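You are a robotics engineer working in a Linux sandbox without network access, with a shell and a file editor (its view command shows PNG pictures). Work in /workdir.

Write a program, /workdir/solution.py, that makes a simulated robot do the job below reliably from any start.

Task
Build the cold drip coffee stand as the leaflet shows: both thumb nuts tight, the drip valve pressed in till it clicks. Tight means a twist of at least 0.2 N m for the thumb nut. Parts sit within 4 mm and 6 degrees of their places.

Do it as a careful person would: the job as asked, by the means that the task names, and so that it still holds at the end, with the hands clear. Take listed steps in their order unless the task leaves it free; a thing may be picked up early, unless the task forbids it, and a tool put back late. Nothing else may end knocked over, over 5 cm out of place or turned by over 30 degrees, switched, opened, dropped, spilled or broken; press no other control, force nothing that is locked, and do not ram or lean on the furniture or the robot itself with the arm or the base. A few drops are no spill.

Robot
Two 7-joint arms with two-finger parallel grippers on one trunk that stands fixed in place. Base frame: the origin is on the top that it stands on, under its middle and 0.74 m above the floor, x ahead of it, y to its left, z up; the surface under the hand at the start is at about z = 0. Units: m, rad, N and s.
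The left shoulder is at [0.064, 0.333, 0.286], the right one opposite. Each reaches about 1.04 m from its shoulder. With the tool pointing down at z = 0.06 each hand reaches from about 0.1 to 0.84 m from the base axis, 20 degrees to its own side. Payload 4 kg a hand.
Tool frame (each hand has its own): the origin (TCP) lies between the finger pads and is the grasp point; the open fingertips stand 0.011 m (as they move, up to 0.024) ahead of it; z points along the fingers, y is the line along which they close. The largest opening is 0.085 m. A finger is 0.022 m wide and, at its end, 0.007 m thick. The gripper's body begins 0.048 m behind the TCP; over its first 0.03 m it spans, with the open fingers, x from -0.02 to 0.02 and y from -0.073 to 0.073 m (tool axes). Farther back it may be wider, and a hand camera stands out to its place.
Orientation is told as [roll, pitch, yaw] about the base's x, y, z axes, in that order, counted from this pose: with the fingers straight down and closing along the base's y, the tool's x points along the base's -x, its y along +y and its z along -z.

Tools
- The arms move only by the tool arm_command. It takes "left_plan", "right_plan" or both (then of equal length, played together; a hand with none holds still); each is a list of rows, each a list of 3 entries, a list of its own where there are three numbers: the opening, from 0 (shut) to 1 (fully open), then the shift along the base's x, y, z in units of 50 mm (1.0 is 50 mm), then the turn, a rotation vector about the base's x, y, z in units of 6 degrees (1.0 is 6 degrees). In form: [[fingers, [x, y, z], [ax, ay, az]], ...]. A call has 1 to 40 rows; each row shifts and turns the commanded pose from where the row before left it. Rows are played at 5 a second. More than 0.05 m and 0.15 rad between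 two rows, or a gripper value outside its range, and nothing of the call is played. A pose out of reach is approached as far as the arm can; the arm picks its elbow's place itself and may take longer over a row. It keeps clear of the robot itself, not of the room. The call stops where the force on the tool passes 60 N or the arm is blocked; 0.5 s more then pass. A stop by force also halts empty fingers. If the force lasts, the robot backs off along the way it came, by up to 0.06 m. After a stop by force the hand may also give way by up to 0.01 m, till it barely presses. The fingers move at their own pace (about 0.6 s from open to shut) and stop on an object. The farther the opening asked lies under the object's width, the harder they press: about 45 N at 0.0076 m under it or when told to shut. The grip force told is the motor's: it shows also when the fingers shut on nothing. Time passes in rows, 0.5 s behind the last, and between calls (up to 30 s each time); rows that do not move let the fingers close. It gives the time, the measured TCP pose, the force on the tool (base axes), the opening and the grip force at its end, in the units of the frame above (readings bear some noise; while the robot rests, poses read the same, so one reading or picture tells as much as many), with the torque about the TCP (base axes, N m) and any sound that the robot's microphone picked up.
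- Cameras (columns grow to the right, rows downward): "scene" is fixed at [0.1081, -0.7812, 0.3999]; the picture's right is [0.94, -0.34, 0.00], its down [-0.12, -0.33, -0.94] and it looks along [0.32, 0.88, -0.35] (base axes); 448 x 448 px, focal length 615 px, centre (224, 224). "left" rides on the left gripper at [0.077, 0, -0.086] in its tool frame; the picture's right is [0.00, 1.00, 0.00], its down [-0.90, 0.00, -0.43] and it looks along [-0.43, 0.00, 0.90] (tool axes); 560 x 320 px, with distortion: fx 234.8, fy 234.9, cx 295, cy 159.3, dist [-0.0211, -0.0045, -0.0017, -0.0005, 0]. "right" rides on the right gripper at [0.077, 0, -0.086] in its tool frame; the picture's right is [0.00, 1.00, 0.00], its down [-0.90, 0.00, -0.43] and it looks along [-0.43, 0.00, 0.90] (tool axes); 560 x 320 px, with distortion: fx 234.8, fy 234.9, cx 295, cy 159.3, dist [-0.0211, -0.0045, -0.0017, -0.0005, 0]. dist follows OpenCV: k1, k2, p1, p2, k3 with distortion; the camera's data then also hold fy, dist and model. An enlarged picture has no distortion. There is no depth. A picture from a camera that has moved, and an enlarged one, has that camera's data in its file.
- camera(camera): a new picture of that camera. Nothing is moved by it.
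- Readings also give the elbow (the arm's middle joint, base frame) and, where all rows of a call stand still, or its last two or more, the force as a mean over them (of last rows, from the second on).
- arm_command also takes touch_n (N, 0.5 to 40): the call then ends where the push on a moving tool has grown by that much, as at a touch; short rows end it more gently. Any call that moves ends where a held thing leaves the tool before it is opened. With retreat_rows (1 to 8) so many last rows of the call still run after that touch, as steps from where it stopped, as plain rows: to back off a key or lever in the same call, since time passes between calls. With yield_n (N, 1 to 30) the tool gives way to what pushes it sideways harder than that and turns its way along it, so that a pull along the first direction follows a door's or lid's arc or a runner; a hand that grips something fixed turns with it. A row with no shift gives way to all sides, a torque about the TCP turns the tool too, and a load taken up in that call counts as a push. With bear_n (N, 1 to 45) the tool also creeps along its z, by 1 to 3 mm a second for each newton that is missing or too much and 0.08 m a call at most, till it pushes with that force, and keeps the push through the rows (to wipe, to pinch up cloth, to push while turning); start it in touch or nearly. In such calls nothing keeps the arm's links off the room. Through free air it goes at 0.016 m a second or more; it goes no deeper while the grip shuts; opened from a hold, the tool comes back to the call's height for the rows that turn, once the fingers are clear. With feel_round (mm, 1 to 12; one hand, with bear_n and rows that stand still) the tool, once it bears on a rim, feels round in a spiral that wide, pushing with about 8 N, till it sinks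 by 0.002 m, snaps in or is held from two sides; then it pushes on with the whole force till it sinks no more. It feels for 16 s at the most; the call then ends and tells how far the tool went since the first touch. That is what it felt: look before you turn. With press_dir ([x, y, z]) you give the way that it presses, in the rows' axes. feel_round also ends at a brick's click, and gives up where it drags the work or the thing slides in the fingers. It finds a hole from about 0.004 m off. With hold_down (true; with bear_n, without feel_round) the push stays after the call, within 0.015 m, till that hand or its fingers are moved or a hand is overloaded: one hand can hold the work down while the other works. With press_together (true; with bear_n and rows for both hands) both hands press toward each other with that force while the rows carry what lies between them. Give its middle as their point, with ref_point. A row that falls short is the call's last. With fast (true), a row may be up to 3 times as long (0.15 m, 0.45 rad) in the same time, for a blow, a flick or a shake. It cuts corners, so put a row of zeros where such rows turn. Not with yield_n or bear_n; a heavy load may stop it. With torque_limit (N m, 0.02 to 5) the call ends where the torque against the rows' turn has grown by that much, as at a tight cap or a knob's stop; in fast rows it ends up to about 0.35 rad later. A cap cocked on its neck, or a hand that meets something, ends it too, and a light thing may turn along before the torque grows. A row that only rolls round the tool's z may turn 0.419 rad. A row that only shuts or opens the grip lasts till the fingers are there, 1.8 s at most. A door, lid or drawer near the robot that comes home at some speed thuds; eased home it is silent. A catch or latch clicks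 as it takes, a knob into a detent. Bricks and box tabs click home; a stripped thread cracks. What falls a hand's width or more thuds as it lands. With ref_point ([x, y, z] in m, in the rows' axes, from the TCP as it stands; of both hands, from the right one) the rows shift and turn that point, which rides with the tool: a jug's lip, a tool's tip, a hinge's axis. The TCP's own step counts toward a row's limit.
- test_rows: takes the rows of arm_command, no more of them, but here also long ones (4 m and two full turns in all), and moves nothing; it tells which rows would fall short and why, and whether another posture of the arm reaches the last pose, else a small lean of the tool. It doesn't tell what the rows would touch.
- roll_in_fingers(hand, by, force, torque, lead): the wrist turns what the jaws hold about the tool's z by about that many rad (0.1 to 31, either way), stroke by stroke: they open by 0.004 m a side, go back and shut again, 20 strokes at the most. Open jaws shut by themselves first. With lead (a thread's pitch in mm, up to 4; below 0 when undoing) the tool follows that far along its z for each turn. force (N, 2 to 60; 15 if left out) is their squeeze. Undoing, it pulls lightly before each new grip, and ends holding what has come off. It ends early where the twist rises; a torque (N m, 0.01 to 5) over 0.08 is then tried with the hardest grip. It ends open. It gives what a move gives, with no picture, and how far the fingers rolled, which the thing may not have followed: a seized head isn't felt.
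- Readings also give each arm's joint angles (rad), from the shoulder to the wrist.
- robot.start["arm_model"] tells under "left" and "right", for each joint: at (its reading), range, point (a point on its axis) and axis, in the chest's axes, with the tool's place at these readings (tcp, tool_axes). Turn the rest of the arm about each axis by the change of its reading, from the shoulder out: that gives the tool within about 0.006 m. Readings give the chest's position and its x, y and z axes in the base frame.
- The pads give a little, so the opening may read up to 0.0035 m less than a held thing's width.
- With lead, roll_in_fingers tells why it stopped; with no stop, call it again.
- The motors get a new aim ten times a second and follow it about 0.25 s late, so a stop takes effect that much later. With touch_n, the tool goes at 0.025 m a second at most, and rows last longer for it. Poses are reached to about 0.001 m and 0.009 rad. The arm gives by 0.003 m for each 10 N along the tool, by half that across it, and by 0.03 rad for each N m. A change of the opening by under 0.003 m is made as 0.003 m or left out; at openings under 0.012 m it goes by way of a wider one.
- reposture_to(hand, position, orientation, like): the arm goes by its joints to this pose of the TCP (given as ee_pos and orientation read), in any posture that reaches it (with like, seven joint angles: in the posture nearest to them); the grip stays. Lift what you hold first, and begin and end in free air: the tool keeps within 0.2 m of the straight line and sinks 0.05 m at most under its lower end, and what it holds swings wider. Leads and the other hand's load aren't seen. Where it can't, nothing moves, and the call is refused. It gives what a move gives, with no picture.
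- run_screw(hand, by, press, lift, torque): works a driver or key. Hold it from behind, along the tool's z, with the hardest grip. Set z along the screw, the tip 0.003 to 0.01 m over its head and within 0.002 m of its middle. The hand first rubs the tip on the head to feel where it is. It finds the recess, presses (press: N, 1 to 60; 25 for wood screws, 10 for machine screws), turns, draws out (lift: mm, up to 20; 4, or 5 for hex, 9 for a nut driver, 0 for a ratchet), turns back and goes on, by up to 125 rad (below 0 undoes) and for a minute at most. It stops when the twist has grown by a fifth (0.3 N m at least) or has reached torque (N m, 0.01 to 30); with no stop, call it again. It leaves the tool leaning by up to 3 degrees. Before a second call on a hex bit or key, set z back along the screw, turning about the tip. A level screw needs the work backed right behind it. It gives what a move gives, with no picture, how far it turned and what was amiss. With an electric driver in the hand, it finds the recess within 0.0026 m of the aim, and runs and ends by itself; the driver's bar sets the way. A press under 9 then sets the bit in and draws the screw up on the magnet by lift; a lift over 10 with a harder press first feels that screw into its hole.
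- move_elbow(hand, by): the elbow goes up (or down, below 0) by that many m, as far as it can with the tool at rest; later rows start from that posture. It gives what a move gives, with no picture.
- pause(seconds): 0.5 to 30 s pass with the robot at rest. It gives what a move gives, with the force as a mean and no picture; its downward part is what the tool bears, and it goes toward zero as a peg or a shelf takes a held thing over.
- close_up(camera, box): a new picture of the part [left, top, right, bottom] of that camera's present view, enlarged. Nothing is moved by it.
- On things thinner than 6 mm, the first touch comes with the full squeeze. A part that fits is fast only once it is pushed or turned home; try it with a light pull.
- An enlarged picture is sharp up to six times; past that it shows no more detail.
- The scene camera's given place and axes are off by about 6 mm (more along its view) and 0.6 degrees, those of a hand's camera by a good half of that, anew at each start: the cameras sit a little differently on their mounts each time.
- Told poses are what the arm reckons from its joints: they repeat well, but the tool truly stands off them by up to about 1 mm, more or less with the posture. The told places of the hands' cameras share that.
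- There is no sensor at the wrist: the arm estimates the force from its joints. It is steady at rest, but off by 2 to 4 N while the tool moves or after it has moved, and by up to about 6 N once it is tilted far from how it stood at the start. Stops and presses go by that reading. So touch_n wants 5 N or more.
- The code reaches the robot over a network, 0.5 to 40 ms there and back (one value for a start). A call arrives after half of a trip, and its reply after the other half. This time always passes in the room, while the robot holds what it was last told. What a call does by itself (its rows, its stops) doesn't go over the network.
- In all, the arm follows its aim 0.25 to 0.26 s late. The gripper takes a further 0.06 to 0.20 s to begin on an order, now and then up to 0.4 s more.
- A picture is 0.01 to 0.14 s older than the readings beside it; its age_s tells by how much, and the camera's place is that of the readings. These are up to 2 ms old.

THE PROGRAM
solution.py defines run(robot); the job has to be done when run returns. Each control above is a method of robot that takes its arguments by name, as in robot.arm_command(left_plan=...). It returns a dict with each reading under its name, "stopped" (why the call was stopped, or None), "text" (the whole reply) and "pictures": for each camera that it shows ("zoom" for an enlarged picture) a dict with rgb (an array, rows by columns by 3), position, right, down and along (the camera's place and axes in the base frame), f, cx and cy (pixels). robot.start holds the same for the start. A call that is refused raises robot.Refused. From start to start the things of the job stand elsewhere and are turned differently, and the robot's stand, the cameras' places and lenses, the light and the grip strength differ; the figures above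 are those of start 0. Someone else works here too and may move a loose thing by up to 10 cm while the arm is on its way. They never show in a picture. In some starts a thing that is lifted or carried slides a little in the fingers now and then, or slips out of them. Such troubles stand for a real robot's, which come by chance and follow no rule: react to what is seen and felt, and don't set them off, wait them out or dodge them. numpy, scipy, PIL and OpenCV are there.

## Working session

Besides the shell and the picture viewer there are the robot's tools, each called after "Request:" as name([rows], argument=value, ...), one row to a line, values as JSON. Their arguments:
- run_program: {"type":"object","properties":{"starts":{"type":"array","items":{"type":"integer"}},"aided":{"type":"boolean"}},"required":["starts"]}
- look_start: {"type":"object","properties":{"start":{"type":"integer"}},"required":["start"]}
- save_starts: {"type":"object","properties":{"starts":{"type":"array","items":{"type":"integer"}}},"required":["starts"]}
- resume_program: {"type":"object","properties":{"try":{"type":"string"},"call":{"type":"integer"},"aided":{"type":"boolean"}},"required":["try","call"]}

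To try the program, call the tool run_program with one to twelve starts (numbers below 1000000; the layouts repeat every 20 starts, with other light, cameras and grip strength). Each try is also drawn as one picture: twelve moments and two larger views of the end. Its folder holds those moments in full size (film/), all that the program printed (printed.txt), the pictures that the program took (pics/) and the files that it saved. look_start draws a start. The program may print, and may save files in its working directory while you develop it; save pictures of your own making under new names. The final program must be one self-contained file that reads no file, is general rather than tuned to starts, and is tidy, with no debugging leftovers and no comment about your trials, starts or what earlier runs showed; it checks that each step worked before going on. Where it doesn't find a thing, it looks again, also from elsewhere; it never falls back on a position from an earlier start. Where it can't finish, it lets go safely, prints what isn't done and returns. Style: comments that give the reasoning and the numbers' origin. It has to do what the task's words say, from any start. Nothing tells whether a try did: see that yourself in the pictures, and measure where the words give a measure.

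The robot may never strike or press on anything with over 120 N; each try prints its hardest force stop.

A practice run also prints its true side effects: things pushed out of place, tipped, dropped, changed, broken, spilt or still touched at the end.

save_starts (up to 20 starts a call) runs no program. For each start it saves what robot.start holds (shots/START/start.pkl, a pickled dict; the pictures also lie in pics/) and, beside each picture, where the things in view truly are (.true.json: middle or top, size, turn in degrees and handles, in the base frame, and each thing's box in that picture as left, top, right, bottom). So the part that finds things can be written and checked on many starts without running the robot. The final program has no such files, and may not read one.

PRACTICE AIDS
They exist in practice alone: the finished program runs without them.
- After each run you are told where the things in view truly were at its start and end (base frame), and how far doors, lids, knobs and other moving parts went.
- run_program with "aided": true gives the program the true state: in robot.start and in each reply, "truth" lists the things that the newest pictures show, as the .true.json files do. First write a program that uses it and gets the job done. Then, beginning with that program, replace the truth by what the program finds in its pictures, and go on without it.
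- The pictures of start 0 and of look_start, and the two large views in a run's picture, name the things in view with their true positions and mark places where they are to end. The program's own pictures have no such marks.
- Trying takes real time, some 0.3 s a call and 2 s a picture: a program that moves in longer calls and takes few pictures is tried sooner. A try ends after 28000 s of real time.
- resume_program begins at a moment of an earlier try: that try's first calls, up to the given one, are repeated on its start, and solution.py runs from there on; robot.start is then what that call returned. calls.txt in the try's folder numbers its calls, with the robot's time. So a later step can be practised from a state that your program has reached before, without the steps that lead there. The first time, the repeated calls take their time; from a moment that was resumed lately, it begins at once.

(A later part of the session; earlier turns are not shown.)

```bash
cd /workdir; cat src/d_motion.py src/e_plan.py
```

```text
# ----------------------------------------------------------------------------
# Moving an arm
# ----------------------------------------------------------------------------

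# What is fixed, from pictures of the room and with some centimetres to spare: the post that stands
# between the arms, the wall to the left and, from the table's far edge, the wall ahead with its shelf.
POST = [cylinder(50, 0, 75), box(-125, 80, -35, 35, 60, 135), bar((0, 0, 100), (-400, 0, 1000), radius=28)]
POST_GUARD = bar((-65, 0, 250), (-400, 0, 1000), radius=88)     # the robot itself keeps about this far off it
SIDE_WALL = box(-300, 1000, 770, 900, 0, 1200)
FAR_WALL = [box(-10, 150, -1000, 1000, 0, 1200), box(-170, 0, -1000, 250, 555, 780),
            box(-85, 0, -1000, 250, 450, 560)]
NEAREST_EDGE = 0.70     # a table that holds the kit with the leaflet behind it is at least this deep
ROW_SHIFT, ROW_TURN = 0.045, 0.135      # a tenth under what one row may do
LINK_RADIUS = 0.055


def steps_between(A, B, shift, turn):
    """Poses on the straight way from A (left out) to B."""
    d, w = B[:3, 3] - A[:3, 3], turn_between(A, B)
    n = int(max(1, np.ceil(np.linalg.norm(d) / shift), np.ceil(np.linalg.norm(w) / turn)))
    return [frame(A[:3, 3] + d * k / n, rot_of(w * k / n) @ A[:3, :3]) for k in range(1, n + 1)]


class Outline:
    """Points on the hand, and on what it carries, to test poses with."""

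    _skins = {}

    def __init__(self, width, load=None):
        key = round(width, 3)
        if key not in self._skins:
            self._skins[key] = [np.vstack([s.skin() for s in solids(key)])
                                for solids in (hand_solids, finger_solids)]
        self.body, self.fingers = self._skins[key]
        self.points = np.vstack(self._skins[key] + ([] if load is None else [load]))


class Arm:
    def __init__(self, robot, name):
        self.robot, self.name = robot, name
        self.chain = Chain(robot.start, name)
        self.side = 1 if name == "left" else -1
        self.home = tool_pose((0.37, self.side * 0.62, 0.40), -self.side * 90 * DEG)     # out of the other's way
        self.other, self.room, self.sounds = None, [], []
        self.load, self.hold = None, None       # the part in the fingers, and how it is held
        self.read(robot.start)
        self.aim = self.pose            # rows count from the commanded pose
        self.opening = self.width
        self.camera = Camera(self, robot.start["pictures"][name])

    def read(self, reply):
        def get(key):
            return np.array(reply[f"{self.name}_{key}"], float)

        turn = Rotation.from_euler("xyz", get("orientation")).as_matrix()
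        pose = frame(get("ee_pos"), turn @ FINGERS_DOWN)
        if self.load:
            self.load.pose = pose @ inverse(self.pose) @ self.load.pose
        self.pose = pose
        self.width = float(get("gripper_width"))
        self.force, self.torque = get("wrist_force"), get("ft_torque")
        if reply.get("heard"):
            self.sounds.append(str(reply["heard"]))
        self.elbow = get("elbow")
        self.angles = get("joint angles") * self.chain.signs
        return reply

    def solids(self):
        """This arm as it stands, for the other arm to keep clear of."""
        wrist = self.pose[:3, 3] - self.chain.hand * self.pose[:3, 2]
        joints = np.array([self.chain.shoulder, self.elbow, wrist]) / MM
        links = [bar(a, b, radius=60) for a, b in zip(joints, joints[1:])]
        return links + [self.foot(), cylinder(100, -370, 25).moved(self.pose)]

    def hand_screens(self, T):
        hand = finger_solids(self.width) + [s for s in hand_solids(self.width) if s.high[2] > -0.07]
        return [s.moved(T) for s in hand]

    def screens(self):
        """What of the robot can stand between this hand's camera and the table."""
        return self.hand_screens(self.pose) + self.solids()[:3] + self.other.solids() + POST

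    def foot(self):
        x, y, z = self.chain.shoulder / MM
        return cylinder(52, 0, z + 50, x, y)

    def link_gap(self, T, solids, most):
        """Clearance of the arm's links, at this pose of the tool, from the solids."""
        elbow = self.chain.forward(self.chain.angles(T))[1]
        wrist = T[:3, 3] - self.chain.hand * T[:3, 2]
        axis = unit(np.cross(T[:3, 2], elbow - wrist))      # the wrist's housing bulges along its axis
        links = np.vstack([np.linspace(wrist + 0.08 * T[:3, 2], wrist, 4), np.linspace(wrist, elbow, 10),
                           np.linspace(elbow, self.chain.shoulder, 12)[:-3],
                           wrist + 0.02 * axis, wrist - 0.02 * axis])
        return gap_between(links, solids, most + LINK_RADIUS) - LINK_RADIUS

    def gap(self, T, outline, solids, most=0.03):
        """Clearance of hand and arm at this pose from the solids, the room and the robot."""
        solids = solids + self.room + self.other.solids()
        most = min(most, apply(T, outline.body)[:, 2].min())
        most = gap_between(apply(T, outline.points), solids + [self.foot()], most)
        return self.link_gap(T, solids, most) if most > 0 else most

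    def slack(self, T):
        """How far the nearest joint is from its end at this pose; below 0 it is out of reach."""
        a = self.chain.angles(T)
        if np.linalg.norm(self.chain.forward(a)[0][:3, 3] - T[:3, 3]) > 1e-4:
            return -1.0
        return self.chain.slack(a)

    def play(self, poses, opening=None, still=0, **options):
        """Sends the poses as rows, and `still` rows of rest after them."""
        if opening is not None:
            self.opening = float(np.clip(opening, 0, FULL_OPEN))
        grip = min(1.0, self.opening / FULL_OPEN)
        poses = list(poses)
        poses += [poses[-1] if poses else self.aim] * still
        for first in range(0, len(poses), 40):
            rows = []
            for T in poses[first:first + 40]:
                rows.append([grip, ((T[:3, 3] - self.aim[:3, 3]) / 0.05).tolist(),
                             (turn_between(self.aim, T) / (6 * DEG)).tolist()])
                self.aim = T
            reply = self.read(self.robot.arm_command(**{self.name + "_plan": rows}, **options))
            # Poses are reached to 1 mm and 0.009 rad. After a stop, or well short of a pose
            # out of reach, the next rows count from where the tool is.
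            cut_short = reply["stopped"] or ("out of reach" in reply["text"] and self.off(self.aim, 4 * MM, 0.03))
            if cut_short:
                note("short", (self.aim[:3, 3] - self.pose[:3, 3]) / MM, reply["stopped"])
                self.aim = self.pose
            self.check_load(reply)
            if cut_short:
                break
        return reply

    def check_load(self, reply):
        """The opening reads up to 3.5 mm under a held thing's width; less than that is a slip."""
        if self.load and (self.width < self.hold.width - 4.5 * MM or "left the tool" in str(reply["stopped"])):
            self.lose_load()

    def lose_load(self):
        part, self.load = self.load, None
        part.pose = NOWHERE
        raise Slip(f"the {part.kind.name} has slipped in the fingers")

    def straighten(self):
        """The arm lets its elbow drift sideways. This puts it back on top, where the planning has it."""
        planned = self.chain.angles(self.aim)
        orientation = Rotation.from_matrix(self.aim[:3, :3] @ FINGERS_DOWN).as_euler("xyz")
        note("posture", self.name, self.angles, planned[[1, 6]], (self.elbow - self.chain.forward(planned)[1]) / MM)
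        with contextlib.suppress(self.robot.Refused):
            # With the upper arm about upright, the elbow's height does not settle the joints.
            if abs(self.angles[2]) > 0.25 and abs(planned[1]) > 0.25 and planned[1] * self.angles[1] > 0:
                self.check_load(self.read(self.robot.move_elbow(hand=self.name, by=0.3)))
                note("   elbow", self.angles, (self.elbow - self.chain.forward(planned)[1]) / MM, (self.pose[:3, 3] - self.aim[:3, 3]) / MM)
        with contextlib.suppress(self.robot.Refused):
            if abs(self.angles[2]) > 0.35:
                self.check_load(self.read(self.robot.reposture_to(
                    hand=self.name, position=self.aim[:3, 3].tolist(), orientation=orientation.tolist(),
                    like=(planned * self.chain.signs).tolist())))
                note("   repost", self.angles, (self.elbow - self.chain.forward(planned)[1]) / MM, (self.pose[:3, 3] - self.aim[:3, 3]) / MM)
        self.aim = self.pose

    def off(self, T, shift, turn):
        return (np.linalg.norm(T[:3, 3] - self.pose[:3, 3]) > shift
                or np.linalg.norm(turn_between(self.pose, T)) > turn)

    def line(self, T, opening=None, speed=0.15, still=0, **options):
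        """Straight to T at this speed (m/s; rows are played at 5 a second)."""
        poses = steps_between(self.aim, T, min(speed / 5, ROW_SHIFT), ROW_TURN)
        return self.play(poses, opening, still, **options)

    def settle(self, T):
        """Through free air to a pose close by, making up for what the arm falls short."""
        for _ in range(3):
            self.aim = self.pose
            self.line(T, speed=0.05, still=2)
            note("settle", (self.pose[:3, 3] - T[:3, 3]) / MM, turn_between(T, self.pose) / DEG)
            if not self.off(T, 0.3 * MM, 0.2 * DEG):
                return

    def grip(self, opening):
        return self.play([], opening, still=2)

    def rise(self, T, height, inward):
        """Joint angles on the way up from T and in toward the shoulder, giving way where a joint would end."""
        low, high = self.chain.limits()
        low[:6], high[:6], low[6], high[6] = low[:6] + 0.08, high[:6] - 0.08, -9, 9
        first = self.chain.angles(T)
        low, high = np.minimum(low, first), np.maximum(high, first)
        shift = UP * (height - T[2, 3]) + inward * unit((self.chain.shoulder - T[:3, 3]) * [1, 1, 0])
        way = np.array([self.chain.angles(shifted(T, k * shift))
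                        for k in np.linspace(0, 1, int(np.ceil(np.linalg.norm(shift) / 0.02)) + 1)])
        return np.clip(np.unwrap(way, axis=0), low, high)

    def route(self, start, goal, outline, solids, deck, spare=0.02):
        """A clear way to the goal: up, across above the deck's height, and down; the lowest that will do."""
        ends = start, goal
        aloft = solids + [box(0, 800, -800, 800, -100, deck / MM - 20)]

        def clear(way, near, need):
            return all(self.gap(self.chain.forward(a)[0], outline, near, need + MM) >= need for a in way)

        @functools.cache
        def leg(end, height, inward):
            way = self.rise(ends[end], height, inward)
            # Where the hand is close to something already, it must not come closer.
            need = min(self.gap(ends[end], outline, solids) - 2 * MM, spare / 2)
            return way if clear(way[1:], solids, max(need, -MM / 2) if end else need) else None

        tops = [{(max(z, T[2, 3]), inward) for z in (0, *np.arange(0.22, 0.55, 0.06)) for inward in (0, 0.12)}
                for T in ends]
        for up, down in sorted(itertools.product(*tops), key=lambda pair: np.sum(pair)):
            out, back = leg(0, *up), leg(1, *down)
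            if out is None or back is None:
                continue
            if start is self.aim:
                # The last joint cannot pass its ends: count it from where it really stands.
                out[:, 6] += 2 * np.pi * np.round((self.angles[6] - out[0, 6]) / (2 * np.pi))
            change = np.abs(back[-1] - out[-1]) @ [0.6, 0.7, 0, 0.6, 0.4, 0.4, 0.15]
            across = np.linspace(out[-1], back[-1], int(change / 0.015) + 3)[1:-1]
            if clear(across[::6], aloft, spare) and clear(across, aloft, spare):
                return [[self.chain.forward(a)[0] for a in way] for way in (out, across, back[::-1])]
        return None

    def follow(self, legs, opening=None):
        """Plays a route in rows as long as they may be, with the corners kept."""
        poses = [self.aim]
        for leg in legs:
            for k, T in enumerate(leg):
                if k + 1 == len(leg) or len(steps_between(poses[-1], leg[k + 1], ROW_SHIFT, ROW_TURN)) > 1:
                    poses += steps_between(poses[-1], T, ROW_SHIFT, ROW_TURN)
        return self.play(poses[1:], opening, still=2)


# ----------------------------------------------------------------------------
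# Choosing how to hold a part
# ----------------------------------------------------------------------------

DECK = 0.14         # nothing that stands loose on the table is higher


@dataclasses.dataclass(eq=False)
class Hold:
    """The tool's pose in a part's frame, and the openings with which the fingers come, hold and leave.

    A hold that is not `final` only serves to move the part on the table.
    """

    grip: np.ndarray
    opening: float
    width: float
    release: float
    final: bool

    def tool(self, pose, spin):
        return pose @ frame(rot=rot_z(spin)) @ self.grip


def holds(width, height, depth, tilts, asides=(0,), spare=20, loose=10, final=True):
    """Holds at these tilts, in mm and degrees.

    The pads meet the part `width` apart, at `height` on its axis (or aside of that, toward where
    the hand leans), `depth` behind the fingertips. They come `spare` wider and leave `loose` wider.
    """
    found = []
    for tilt, aside in itertools.product(tilts, asides):
        T = tool_pose((-aside * np.copysign(MM, tilt), 0, height * MM), 0, tilt * DEG)
        T = shifted(T, (depth * MM - fingertip(width * MM)) * T[:3, 2])
        found.append(Hold(T, (width + spare) * MM, width * MM, (width + loose) * MM, final))
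    return found


def sleeve_holds(height, tilts):
    """On a lying sleeve, the fingertips' corners leave the pads only a few mm of depth."""
    return holds(19, height, 14, tilts) + [hold for depth, tilt in ((3, 60), (4.5, 72), (0.5, 45), (1.5, 60), (6, 90))
                                           for hold in holds(19, height, depth, (tilt, -tilt), final=False)]


def beaker_holds(height, depth):
    return (holds(55, height, depth, (0, 15, -15, 30, -30, 45, -45))
            + holds(55, height, 11, (60, -60, -70, 90, -90), final=False) + holds(55, 32, 11, (135, -135, 180), final=False))


# In the order of preference. A long sleeve is held aslant, so that the rod passes the palm; the tips
# stay above what a lid's flange or the valve's head comes to bear on. The steepest holds are for
# parts that lie on their side, and those past 90 degrees for parts that are upside down.
HOLDS = {
    LONG: sleeve_holds(104, (45, 55, 38, -65, -75)),
    SHORT: sleeve_holds(69, (45, 35, 55, 20, -65)),
    JUG: (holds(58, 45, 9, (0, 20, -20, 35, -35, 50, -50), spare=16, loose=7)
          + holds(58, 45, 11, (-62, 90, -90), spare=16, loose=7, final=False)),
    SHELF: (holds(56, 6, 4.5, (0, 10, -10, 20, -20, 30, -30), (0, 20, -20), spare=14)
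            + holds(56, 6, 4.5, (0,), (45, -45, 70, -70), spare=14, final=False)
            + holds(56, 6, 0.5, (20, -20), (0, 45, -45, 70, -70), spare=14, final=False)
            + holds(56, 6, -2.5, (35, -35), (0, 45, -45, 70, -70), spare=14, final=False)),
    CUP: beaker_holds(55, 10),
    FILTER: (holds(12, 40, 4, (0,), loose=3.5) + holds(12, 39, 6, (25, -25, 40, -40), final=False)
             + holds(12, 31.4, 1.5, (-70, -77), final=False) + holds(12, 31.4, 0, (-70, -63), final=False)
             + holds(12, 38, 3, (112, -112, 92, -92), final=False)),
    CUP_LID: (holds(55, 11.5, 3, (0, 15, -15, 28, -28)) + holds(55, 11.5, 1, (42, -42), final=False)
              + holds(55, 11, 6, (90, -90), final=False) + holds(55, 5.7, 0, (135, -135), (-7.8,), final=False)
              + holds(55, 11, 2, (180,), final=False)),
    NUT: (holds(27, 10, 6, (0,)) + holds(27, 10.5, 2.5, (20, -20, 30, -30, 40, -40), final=False)
          + holds(27, 9.5, 6, (90, -90), final=False) + holds(27, 4.8, 0, (135, -135), (-4.4,), final=False)
          + holds(27, 9.5, 2.5, (180,), final=False)),
    TANK: beaker_holds(86, 11),
    VALVE: (holds(22, 115, 6, (20, -20)) + holds(22, 116.5, 5, (35, -35)) + holds(22, 115, 6, (0,))
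            + holds(22, 117.5, 3, (50, -50)) + holds(22, 117.5, 4.5, (65, -65)) + holds(22, 117.5, 1.5, (50, -50))
            + holds(22, 112, 6, (86, -86), final=False)),
}
HOLDS[TANK_LID] = HOLDS[CUP_LID]
# Shut fingers with their lowest edge, which is 11 mm off their middle, 3 mm over the middle of the valve's head.
PRESSES = [hold for tilt in (15, -15, 30, -30, 45, -45)
           for hold in holds(0, 125 + 11 * abs(np.sin(tilt * DEG)), 0, (tilt,), (-11 * np.cos(tilt * DEG),), 0, 0)]


class Stance:
    """A pose of the tool at a part, the pose straight above from which it comes, and how roomy it is."""

    def __init__(self, pose, above, merit):
        self.pose, self.above, self.merit = pose, above, merit


def is_workable(T):
    """Whether the jaws close about level, with the fingers pointing downward."""
    return abs(T[2, 1]) < 0.3 and T[2, 2] < -0.2


def clearance(arm, T, outline, fingers, part, solids):
    """Least gap of the hand from the solids. The fingers may be at the part, and just above what it stands on."""
    tips = apply(T, fingers)
    lowest = tips[:, 2].min()
    if lowest < 1 * MM:
        return 0.0
    beside = [s for s in solids if s.high[2] > lowest - 0.3 * MM
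              and np.linalg.norm(s.pose[:2, 3] - part.pose[:2, 3]) > 3 * MM]
    gap = gap_between(tips, beside)
    gap = gap_between(apply(T, outline.body), solids, gap)
    # The hand is true to the part that it holds, so that 4 mm from it are as good as 12 from others.
    gap = min(gap, 3 * gap_between(apply(T, outline.body), part.solids()))
    return arm.link_gap(T, solids, arm.gap(T, outline, [], gap)) if gap > 0 else gap


def best_stance(arm, hold, part, solids, lift, opening, better_than):
    """The heading with most room, if the hand comes down on the part by `lift` or more. Merit 1 is ample."""
    outline = Outline(opening)
    fingers = np.vstack([outline.fingers, Outline(hold.width).fingers])
    loaded = Outline(hold.width, apply(inverse(hold.grip), part.kind.skin))
    options = []
    for spin in np.arange(0, 360, 10 if part.kind.round else 180) * DEG:
        T = hold.tool(part.pose, spin)
        if not is_workable(T):
            continue
        rise = max(lift, DECK + 5 * MM - apply(T, outline.points)[:, 2].min())
        way = [shifted(T, UP * z) for z in np.linspace(0, rise, int(rise / 0.05) + 2)]
        slack = min(arm.slack(way[k]) for k in (0, len(way) // 2, -1))
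        options.append((slack, way))
    best = None
    for slack, way in sorted(options, key=lambda option: -option[0]):
        merit = min(1.0, slack / 0.2)
        for T in way:
            if merit > better_than:
                merit = min(merit, clearance(arm, T, outline, fingers, part, solids) / (12 * MM))
        if merit > better_than and arm.route(arm.home, way[-1], loaded, solids, DECK):
            best, better_than = Stance(way[0], way[-1], merit), merit
    return best
```

```bash
cd /workdir; cat src/f_task.py src/g_steps.py
```

```text
# ----------------------------------------------------------------------------
# The table: what stands where, and getting about over it
# ----------------------------------------------------------------------------

KIT = (SHELF, SHELF, LONG, LONG, SHORT, SHORT, TANK, CUP, NUT, NUT, VALVE, CUP_LID, TANK_LID, FILTER, JUG)
# What a part rests in as the kit is laid out, in the part's own frame; these stay where they are.
HOLDERS = {LONG: [cylinder(32, -10, 0), cylinder(4, 0, 20)], VALVE: [cylinder(40, -5, 27)],
           SHELF: [box(-51, -39, -45, 45, -12, 0), box(39, 51, -45, 45, -12, 0), box(-39, 39, -49, 49, -12, -5)]}
HOLDERS[SHORT] = HOLDERS[LONG]
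SURE = 0.27         # a thing that is there scores well above this, and a look-alike well below


def viewpoint(arm, target, distance, heading, tilt):
    """The tool's pose that shows the target in the middle of what the fingers leave free."""
    T = tool_pose((0, 0, 0), heading, tilt)
    ray = tool_pose((0, 0, 0), heading, tilt + 10 * DEG)[:3, 2]
    return shifted(T, target - distance * ray - apply(T, arm.camera.mount[:3, 3]))


class Bench:
    def __init__(self, robot):
        self.robot = robot
        self.arms = [Arm(robot, name) for name in HANDS]
        self.arms[0].other, self.arms[1].other = self.arms[::-1]
        self.base, self.leaflet, self.table = None, None, TABLE
        self.loose, self.fitted, self.holders = [], [], []
        self.place_wall(NEAREST_EDGE)
        # The height that things of unknown place may have: at first, that of the rods.
        self.deck = (ROD_TOP + 12) * MM

    def place_wall(self, edge):
        self.edge = edge
        self.room = [SIDE_WALL, POST_GUARD, *POST] + [s.moved(standing(edge, 0)) for s in FAR_WALL]
        for arm in self.arms:
            arm.room = self.room

    def stand(self):
        return [self.base] + self.fitted

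    def top(self):
        return max(s.high[2] for s in solids_of(self.stand()))

    def things(self):
        return [t for t in (self.base, self.leaflet) if t] + self.fitted + self.loose

    def screens(self, *without):
        return solids_of(t for t in self.things() if t not in without)

    def solids(self, *without):
        return self.screens(*without) + self.holders

    def travel(self, arm, goal, opening=None):
        """Takes the tool, and what it holds, to the goal through free air."""
        if opening is not None and opening < arm.width - 3 * MM:
            arm.grip(opening)
        outline = Outline(arm.width if opening is None else opening,
                          arm.load and apply(inverse(arm.pose), arm.load.skin()))
        for _ in range(4):
            arm.aim = arm.pose
            routes = (arm.route(arm.aim, end, outline, self.solids(arm.load), self.deck, spare)
                      for spare in (0.02, 0.008, 0.0) for end in (goal, arm.home)
                      if end is goal or arm.off(end, 0.02, 0.2))
            legs = next(filter(None, routes), None)
            if legs is None:
                break
            reply = arm.follow(legs, opening)
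            if reply["stopped"]:
                raise Trouble(f"the {arm.name} arm was stopped on its way: {reply['stopped']}")
            arm.straighten()
            if not arm.off(goal, 4 * MM, 0.03):
                return
        raise NoWay(f"the {arm.name} arm finds no way")

    def park(self, arm):
        if arm.off(arm.home, 0.02, 0.2):
            self.travel(arm, arm.home)

    def views_from(self, arm, poses, points=None, margin=15 * MM):
        """Pictures from those of the poses at which the open hand has room."""
        self.park(arm.other)
        outline, views = Outline(FULL_OPEN), []
        for T in poses:
            if (arm.slack(T) > 0.05 and arm.gap(T, outline, self.solids()) > 0.02
                    and arm.route(arm.home, T, outline, self.solids(), self.deck)):
                with contextlib.suppress(NoWay):
                    self.travel(arm, T, FULL_OPEN)
                    views.append(arm.camera.look(points, margin))
        return views

    def look_round(self, thing, *others, margin=15 * MM):
        """Two close pictures of the thing and those others, from directions that show most of the thing."""
        middle, screens = thing.middle(), self.screens(thing)
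        points, views = np.vstack([t.skin() for t in (thing, *others)]), []
        for arm in sorted((a for a in self.arms if not a.load), key=lambda a: np.linalg.norm(a.pose[:3, 3] - middle)):
            poses = [viewpoint(arm, middle, 0.33, heading * DEG, tilt * DEG)
                     for heading in range(0, 360, 30) for tilt in (30, 15, -5)]
            shown = [(len(arm.camera.foresee(T).contour([thing], screens)[0]), T) for T in poses if arm.slack(T) > 0.1]
            for _, T in sorted(shown, key=lambda option: -option[0]):
                ray = unit(apply(T, arm.camera.mount[:3, 3]) - middle)
                if len(views) < 2 and all(ray @ unit(v.pose[:3, 3] - middle) < np.cos(35 * DEG) for v in views):
                    views += self.views_from(arm, [T], points, margin)
            if len(views) == 2:
                break
        return views

    def sweeps(self):
        """For each free hand four views of its half of the table, from other places each time."""
        height = max(0.38, self.top() + 0.06) if self.base else 0.38
        for dx, dy, turn in ((0, 0, 90), (0.07, -0.06, 130), (-0.04, 0.08, 50)):
            seen = {}
            for arm in self.arms:
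                poses = [tool_pose((min(x + dx, self.edge - 0.28), arm.side * (y + dy) + 0.02, height),
                                   -arm.side * turn * DEG, -8 * DEG)
                         for x, y in ((0.24, 0.50), (0.46, 0.46), (0.46, 0.18), (0.24, 0.12))]
                seen[arm] = [] if arm.load else self.views_from(arm, poses)
            yield seen

    def find_wall(self):
        """Looks ahead, on both sides of the leaflet, for where the table meets the wall."""
        views = []
        for arm in self.arms:
            views += self.views_from(arm, [tool_pose((0.45, arm.side * 0.5 + 0.02, 0.36), 0, 30 * DEG)])
        if views:
            self.place_wall(max(NEAREST_EDGE, far_edge(views)))
        note("edge", self.edge, views)

    def calibrate(self, arm):
        """Looks at the base from above on four sides and aslant from two; failing that, from between these."""
        middle, views = self.base.pose[:3, 3] + UP * 0.13, []
        sights = [(k * 90, -12, 0.33) for k in range(4)] + [(90, 28, 0.40), (270, 28, 0.40)]
        for heading in yaw_of(self.base.pose) + np.array([0, 45 * DEG]):
            poses = [viewpoint(arm, middle, distance, heading + turn * DEG, tilt * DEG)
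                     for turn, tilt, distance in sights]
            views += self.views_from(arm, sorted(poses, key=lambda T: arm.chain.angles(T)[6]), self.base.skin())
            if arm.camera.calibrate(views, self.base, []):
                return
        raise Trouble(f"the {arm.name} camera does not make out the base")

    def sightings(self, views, kind, rests, known, riders=()):
        """Where one more thing of this kind may be, the likeliest first. A rest is a posture and the ground under it."""
        fixed = [arm.foot() for arm in self.arms] + self.room
        found = [pair for rest in rests for pair in detect(views, kind, *rest, known, fixed, riders)]
        return sorted(found, key=lambda pair: -pair[0])

    def seek(self, views, kind, known, riders=()):
        """One more thing of this kind that stands as it was laid out, if the views leave no doubt."""
        found = self.sightings(views, kind, [(frame(UP * kind.rest), self.table)], known, riders)
        note("detect", kind.name, [(round(s, 2), (t.middle() / MM).round().tolist()) for s, t in found[:2]])
        return next((thing for sure, thing in found if sure > SURE), None)

    def survey(self):
        """Finds the wall and the base, calibrates the cameras on the base, and finds all else."""
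        self.base = None
        for arm in sorted(self.arms, key=lambda arm: -abs(arm.pose[1, 3])):
            arm.camera.error = np.eye(4)
            arm.straighten()
            self.park(arm)
        self.find_wall()
        seen, missing = {arm: [] for arm in self.arms}, BASE
        for sweep in self.sweeps():
            for arm in self.arms:
                seen[arm] += sweep[arm]
            views = sum(seen.values(), [])
            if not self.base:
                self.table = table_top(views)
                self.base = self.seek(views, BASE, [])
                if not self.base:
                    continue
                for arm in self.arms[::-1]:
                    self.calibrate(arm)
                    for view in seen[arm]:
                        view.pose = view.pose @ arm.camera.error
            found = []
            for missing in (LEAFLET, *KIT):
                found.append(self.seek(views, missing, [self.base] + found))
                if not found[-1]:
                    break
            else:
                self.leaflet, *self.loose = found
                self.holders = [s.moved(t.pose) for t in self.loose if t.pose[2, 3] > 0
                                for s in HOLDERS.get(t.kind, [])]
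                self.deck = DECK
                return
        raise Trouble(f"the {missing.name} is nowhere to be seen")

    def move_stand(self, moved):
        for thing in self.stand():
            thing.pose = moved @ thing.pose

    def follow_stand(self, views):
        """Finds the stand, even if it has been moved; tells whether it is seen."""
        stand = self.stand()
        found = track(views, stand, self.screens(*stand), self.base.ways(1.5 * MM), self.base.ways(10 * MM),
                      self.base.middle())
        note("follow", found.support, found.points, (found.moved @ self.base.pose - self.base.pose)[:2, 3] / MM)
        if found.bears_out(self.base):
            self.move_stand(found.moved)
            return True
        riders = [Thing(t.kind, inverse(self.base.pose) @ t.pose) for t in self.fitted]
        base = self.seek(views, BASE, [self.leaflet], riders=riders)
        if base:
            self.move_stand(base.pose @ inverse(self.base.pose))
        return bool(base)

    def still_there(self, views, thing):
        found = refine(views, [thing], self.screens(thing), thing.ways(1.5 * MM), thing.middle())
        note("there", thing.kind.name, found.support, found.points)
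        if found.bears_out(thing):
            thing.pose = found.moved @ thing.pose
        return found.bears_out(thing)

    def recover(self, views, thing, known):
        """Seeks a thing in any posture, on the table and on the stand, and looks closely at the likeliest places."""
        kind, before, tried = thing.kind, thing.pose, []
        grounds = [self.table] + [t.solids()[0] for t in self.stand() if t.kind in (BASE, SHELF)]
        rests = [(frame(UP * kind.rest), self.table)] * bool(kind.rest) + list(itertools.product(kind.postures, grounds))
        for sure, hint in self.sightings(views, kind, rests, known):
            near = hint.middle()
            if sure > SURE / 3 and len(tried) < 3 and all(np.linalg.norm(near - other) > 0.04 for other in tried):
                tried.append(near)
                thing.pose = hint.pose
                close = self.look_round(thing, margin=30 * MM) or views
                pose = examine(close, kind, rests, near, solids_of(known))
                note("hint", kind.name, sure, near / MM, lean_of(hint.pose) / DEG, pose is not None and lean_of(pose) / DEG)
                note("recover", kind.name, Fit(np.eye(4)) if pose is None else refine(close, [Thing(kind, pose)], solids_of(known), thing.ways(0.1 * MM), near), close, [Thing(kind, hint.pose if pose is None else pose)], solids_of(known))
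                if pose is not None:
                    thing.pose = shifted(pose, UP * max(0, -Thing(kind, pose).skin()[:, 2].min()))
                    return True
        thing.pose = before
        return False

    def review(self, suspect=None):
        """Looks the table over for things that have fallen or been moved; with a hand full, only for the stand.

        The suspect is sought anew in any case. A thing that shows nowhere else may just be hidden where it was.
        """
        views, missing = [], [self.base]
        for sweep in self.sweeps():
            views += sum(sweep.values(), [])
            if not self.follow_stand(views):
                self.deck = self.top() + 12 * MM
                continue
            self.deck = DECK
            if any(arm.load for arm in self.arms):
                return
            missing = [t for t in self.loose if t is suspect or not self.still_there(views, t)]
            for thing in list(missing):
                if self.recover(views, thing, [t for t in self.things() if t not in missing]):
                    missing.remove(thing)
            if not missing:
                return
        for thing in missing:
            if thing is self.base or thing.pose is NOWHERE:
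                raise Trouble(f"the {thing.kind.name} is nowhere to be seen")


# ----------------------------------------------------------------------------
# The leaflet's steps, and which hand does them how
# ----------------------------------------------------------------------------

class Step:
    """A part's place, in mm: `x` along the base and its underside at `z`.

    It goes into, or over, a rim of this radius that a part of the kind `into` has at the height
    `mouth`. It comes to bear `proud` above its place, if it is to be screwed or pressed home.
    """

    def __init__(self, kind, x, z, into, mouth, radius, proud=0):
        self.kind, self.into, self.mouth = kind, into, mouth * MM
        self.place, self.bears = frame((x * MM, 0, z * MM)), (z + proud) * MM
        self.rims = np.vstack([ring(radius, mouth - z, at)[:, :3] for at in (RODS if kind is SHELF else [0])])


LOWER = PLATE_TOP + 120 + 10        # the shelves' upper faces: sleeve and shelf on what is below
UPPER = LOWER + 85 + 10
CUP_TOP, TANK_TOP = LOWER - FOOT + 68, UPPER - FOOT + 101

STEPS = [*(Step(LONG, x, PLATE_TOP, BASE, ROD_TOP, 4) for x in RODS),
         Step(JUG, 0, RECESS_FLOOR, BASE, PLATE_TOP, 31),
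         Step(SHELF, 0, LOWER - 10, BASE, ROD_TOP, 4),
         Step(CUP, 0, LOWER - FOOT, SHELF, LOWER, 21.5),
         Step(FILTER, 0, LOWER - FOOT + FLOOR, CUP, CUP_TOP, 25),
         Step(CUP_LID, 0, CUP_TOP - 7, CUP, CUP_TOP, 25),
         *(Step(SHORT, x, LOWER, BASE, ROD_TOP, 4) for x in RODS),
         Step(SHELF, 0, UPPER - 10, BASE, ROD_TOP, 4),
         *(Step(NUT, x, UPPER, BASE, ROD_TOP, 4, proud=6.2) for x in RODS),
         Step(TANK, 0, UPPER - FOOT, SHELF, UPPER, 21.5),
         Step(TANK_LID, 0, TANK_TOP - 7, TANK, TANK_TOP, 25),
         Step(VALVE, 0, UPPER - FOOT + 4, TANK_LID, TANK_TOP + 8, 8, proud=1.4)]
AMPLE = 0.75        # a merit beyond which more room is not worth seeking


class Move:
    """One hand taking one part from one stance to another; a final move ends on the stand."""

    def __init__(self, arm, hold, part, goal, pick, put, final):
        self.arm, self.hold, self.part, self.goal = arm, hold, part, goal
        self.pick, self.put, self.final = pick, put, final
        self.merit = min(pick.merit, put.merit)


class Planner(Bench):
    def __init__(self, robot):
        super().__init__(robot)
        self.snags = collections.Counter()      # for each hand and hold: how often it has failed in this step

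    def host(self, step):
        return [t for t in self.stand() if t.kind is step.into][-1]

    def goal(self, step):
        """Where the part is to bear. What it goes into has play of its own."""
        goal = self.base.pose @ step.place
        goal[2, 3] = step.bears
        if step.into is not BASE:
            goal[:2, 3] = self.host(step).pose[:2, 3]
        return goal

    @staticmethod
    @contextlib.contextmanager
    def parked(arm):
        """Lets the arm count as parked while the other's moves are planned."""
        kept = arm.pose, arm.elbow
        arm.pose, arm.elbow = arm.home, arm.chain.forward(arm.chain.angles(arm.home))[1]
        yield
        arm.pose, arm.elbow = kept

    def headroom(self, thing):
        """How far a thing has to rise to be free: off its peg, or over the top of the stand."""
        on_stand = self.base.solids()[0].distance(thing.middle() * [1, 1, 0]) < 1 * MM
        return self.top() + 0.025 - thing.skin()[:, 2].min() if on_stand else 0.04

    def hands_for(self, thing, hold):
        """The nearer hand first, but none that has failed twice with this hold."""
        return sorted((arm for arm in self.arms if self.snags[arm, hold] < 2),
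                      key=lambda arm: -arm.side * (thing.pose[1, 3] - 0.03))

    def plan(self, parts, goals, final, least=0.1, without=()):
        """The roomiest way to bring one of the parts to one of the goals; the first with enough room will do."""
        kind, best = parts[0].kind, None
        carriers = [arm for arm in self.arms if arm.load in parts]
        for hold in [arm.hold for arm in carriers] or HOLDS[kind]:
            ends = [Thing(kind, goal) for goal in goals if (hold.final or not final)
                    and any(is_workable(hold.tool(goal, spin)) for spin in (0, np.pi))]
            for part in parts if ends else []:
                solids = self.solids(part, *without)
                for arm in carriers or self.hands_for(part, hold):
                    with self.parked(arm.other):
                        pick = (Stance(arm.aim, arm.aim, 1.0) if carriers
                                else best_stance(arm, hold, part, solids, self.headroom(part), hold.opening, least))
                        for end in ends if pick else []:
                            put = best_stance(arm, hold, end, solids, self.headroom(end), hold.release, least)
                            if put:
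                                best = Move(arm, hold, part, end.pose, pick, put, final)
                                least = best.merit
                                if least >= min(AMPLE, pick.merit):
                                    break
            if least >= AMPLE:
                break
        return best

    def plan_work(self, part, choices):
        """The roomiest way to bring a hand to one of these holds on a part that stays where it is."""
        best, least = None, 0.1
        for hold, arm in ((hold, arm) for hold in choices for arm in self.hands_for(part, hold)):
            with self.parked(arm.other):
                stance = least < AMPLE and best_stance(arm, hold, part, self.solids(part), 0.035, hold.opening, least)
            if stance:
                best, least = Move(arm, hold, part, part.pose, stance, stance, True), stance.merit
        if not best:
            raise Trouble(f"no hand finds room at the {part.kind.name}")
        return best

    def free_spots(self, part, posture):
        """Up to 16 poses on the table with room round them, those that both arms reach best first."""
        points = np.mgrid[0.2:0.6:0.02, -0.36:0.44:0.02, 0.005:0.006].reshape(3, -1).T
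        room = np.min([np.minimum(s.filled().distance(points), s.filled().distance(points + UP * 0.06))
                       for s in self.solids(part) + self.room], axis=0)
        room -= np.linalg.norm(apply(posture, part.kind.skin)[:, :2], axis=1).max()
        merit = np.minimum(room, 0.06) - 0.15 * np.linalg.norm(points[:, :2] - [0.38, 0.03], axis=1)
        merit[(room < 0.02) | (np.linalg.norm(points - part.middle() * [1, 1, 0], axis=1) < 0.05)] = -np.inf
        yaws = (0, 90, 180, 270) if is_lying(posture) else (0,) if part.kind.round else (0, 90, 45, 135)
        found = []
        while merit.max() > -np.inf and len(found) < 16:
            point = points[merit.argmax()]
            merit[np.linalg.norm(points - point, axis=1) < 0.07] = -np.inf
            found += [standing(*point[:2], 0, yaw * DEG) @ posture for yaw in yaws]
        return found

    def plan_aside(self, part):
        """A move to any free spot: upright if a hold allows it, else on its side, else upside down."""
        moves = (self.plan([part], self.free_spots(part, posture), False) for posture in part.kind.postures)
        return next(filter(None, moves), None)

    def plan_toward(self, parts, goals, final):
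        """A move to one of the goals or, where that has little room, to a spot from which it has more."""
        best = self.plan(parts, goals, final)
        if best and best.merit >= 0.25:
            return best
        least = max(0.1, 1.5 * best.merit if best else 0)
        for part in parts:
            postures = part.kind.postures
            for spot in self.free_spots(part, postures[0] if final else postures[1]):
                onward = self.plan([Thing(part.kind, spot)], goals, final, least, [part])
                move = onward and self.plan([part], [spot], False, least)
                if move:
                    best, least = move, min(move.merit, onward.merit)
                    if least >= 0.5:
                        return best
        return best

    def plan_righting(self, part):
        """A move that stands a fallen part up, or lays it where that can be done, or at least elsewhere."""
        choices = [part.pose]
        if part.kind in (LONG, SHORT):      # a sleeve is the same from either end
            choices.append(part.pose @ frame(UP * part.kind.height, rot_y(np.pi)))
        spots = self.free_spots(part, part.kind.postures[0])
        for planner, part.pose in itertools.product((self.plan, self.plan_toward), choices):
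            move = planner([part], spots, False)
            if move and (move.merit >= 0.25 or planner != self.plan):
                return move
        return self.plan_aside(part)

    def make_way(self, parts, goal):
        """A move that takes away the part that stands nearest to these, or to their goal."""
        places = np.array([goal[:2, 3]] + [t.middle()[:2] for t in parts])
        others = sorted((t for t in self.loose if t not in parts),
                        key=lambda t: np.linalg.norm(places - t.middle()[:2], axis=1).min())
        return next(filter(None, map(self.plan_aside, others[:3])), None)

    def next_move(self, step):
        """The move that does the step, or else one that leads toward it.

        A fallen part is first stood up, since only then is its pose known well enough to fit it.
        The valve cannot stand, but has a funnel to guide it.
        """
        held = [arm.load for arm in self.arms if arm.load]
        parts, goal = held or [t for t in self.loose if t.kind is step.kind], self.goal(step)
        ready = [t for t in parts if t.kind is step.kind and (held or is_upright(t.pose) or t.kind is VALVE)]
        move = ready and self.plan_toward(ready, [goal], True)
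        if held:
            move = move or self.plan_aside(held[0])
        else:
            fallen = (t for t in parts if t not in ready)
            move = move or next(filter(None, map(self.plan_righting, fallen)), None) or self.make_way(parts, goal)
        if not move:
            raise Trouble(f"no hand finds room to fit the {step.kind.name}")
        return move
```

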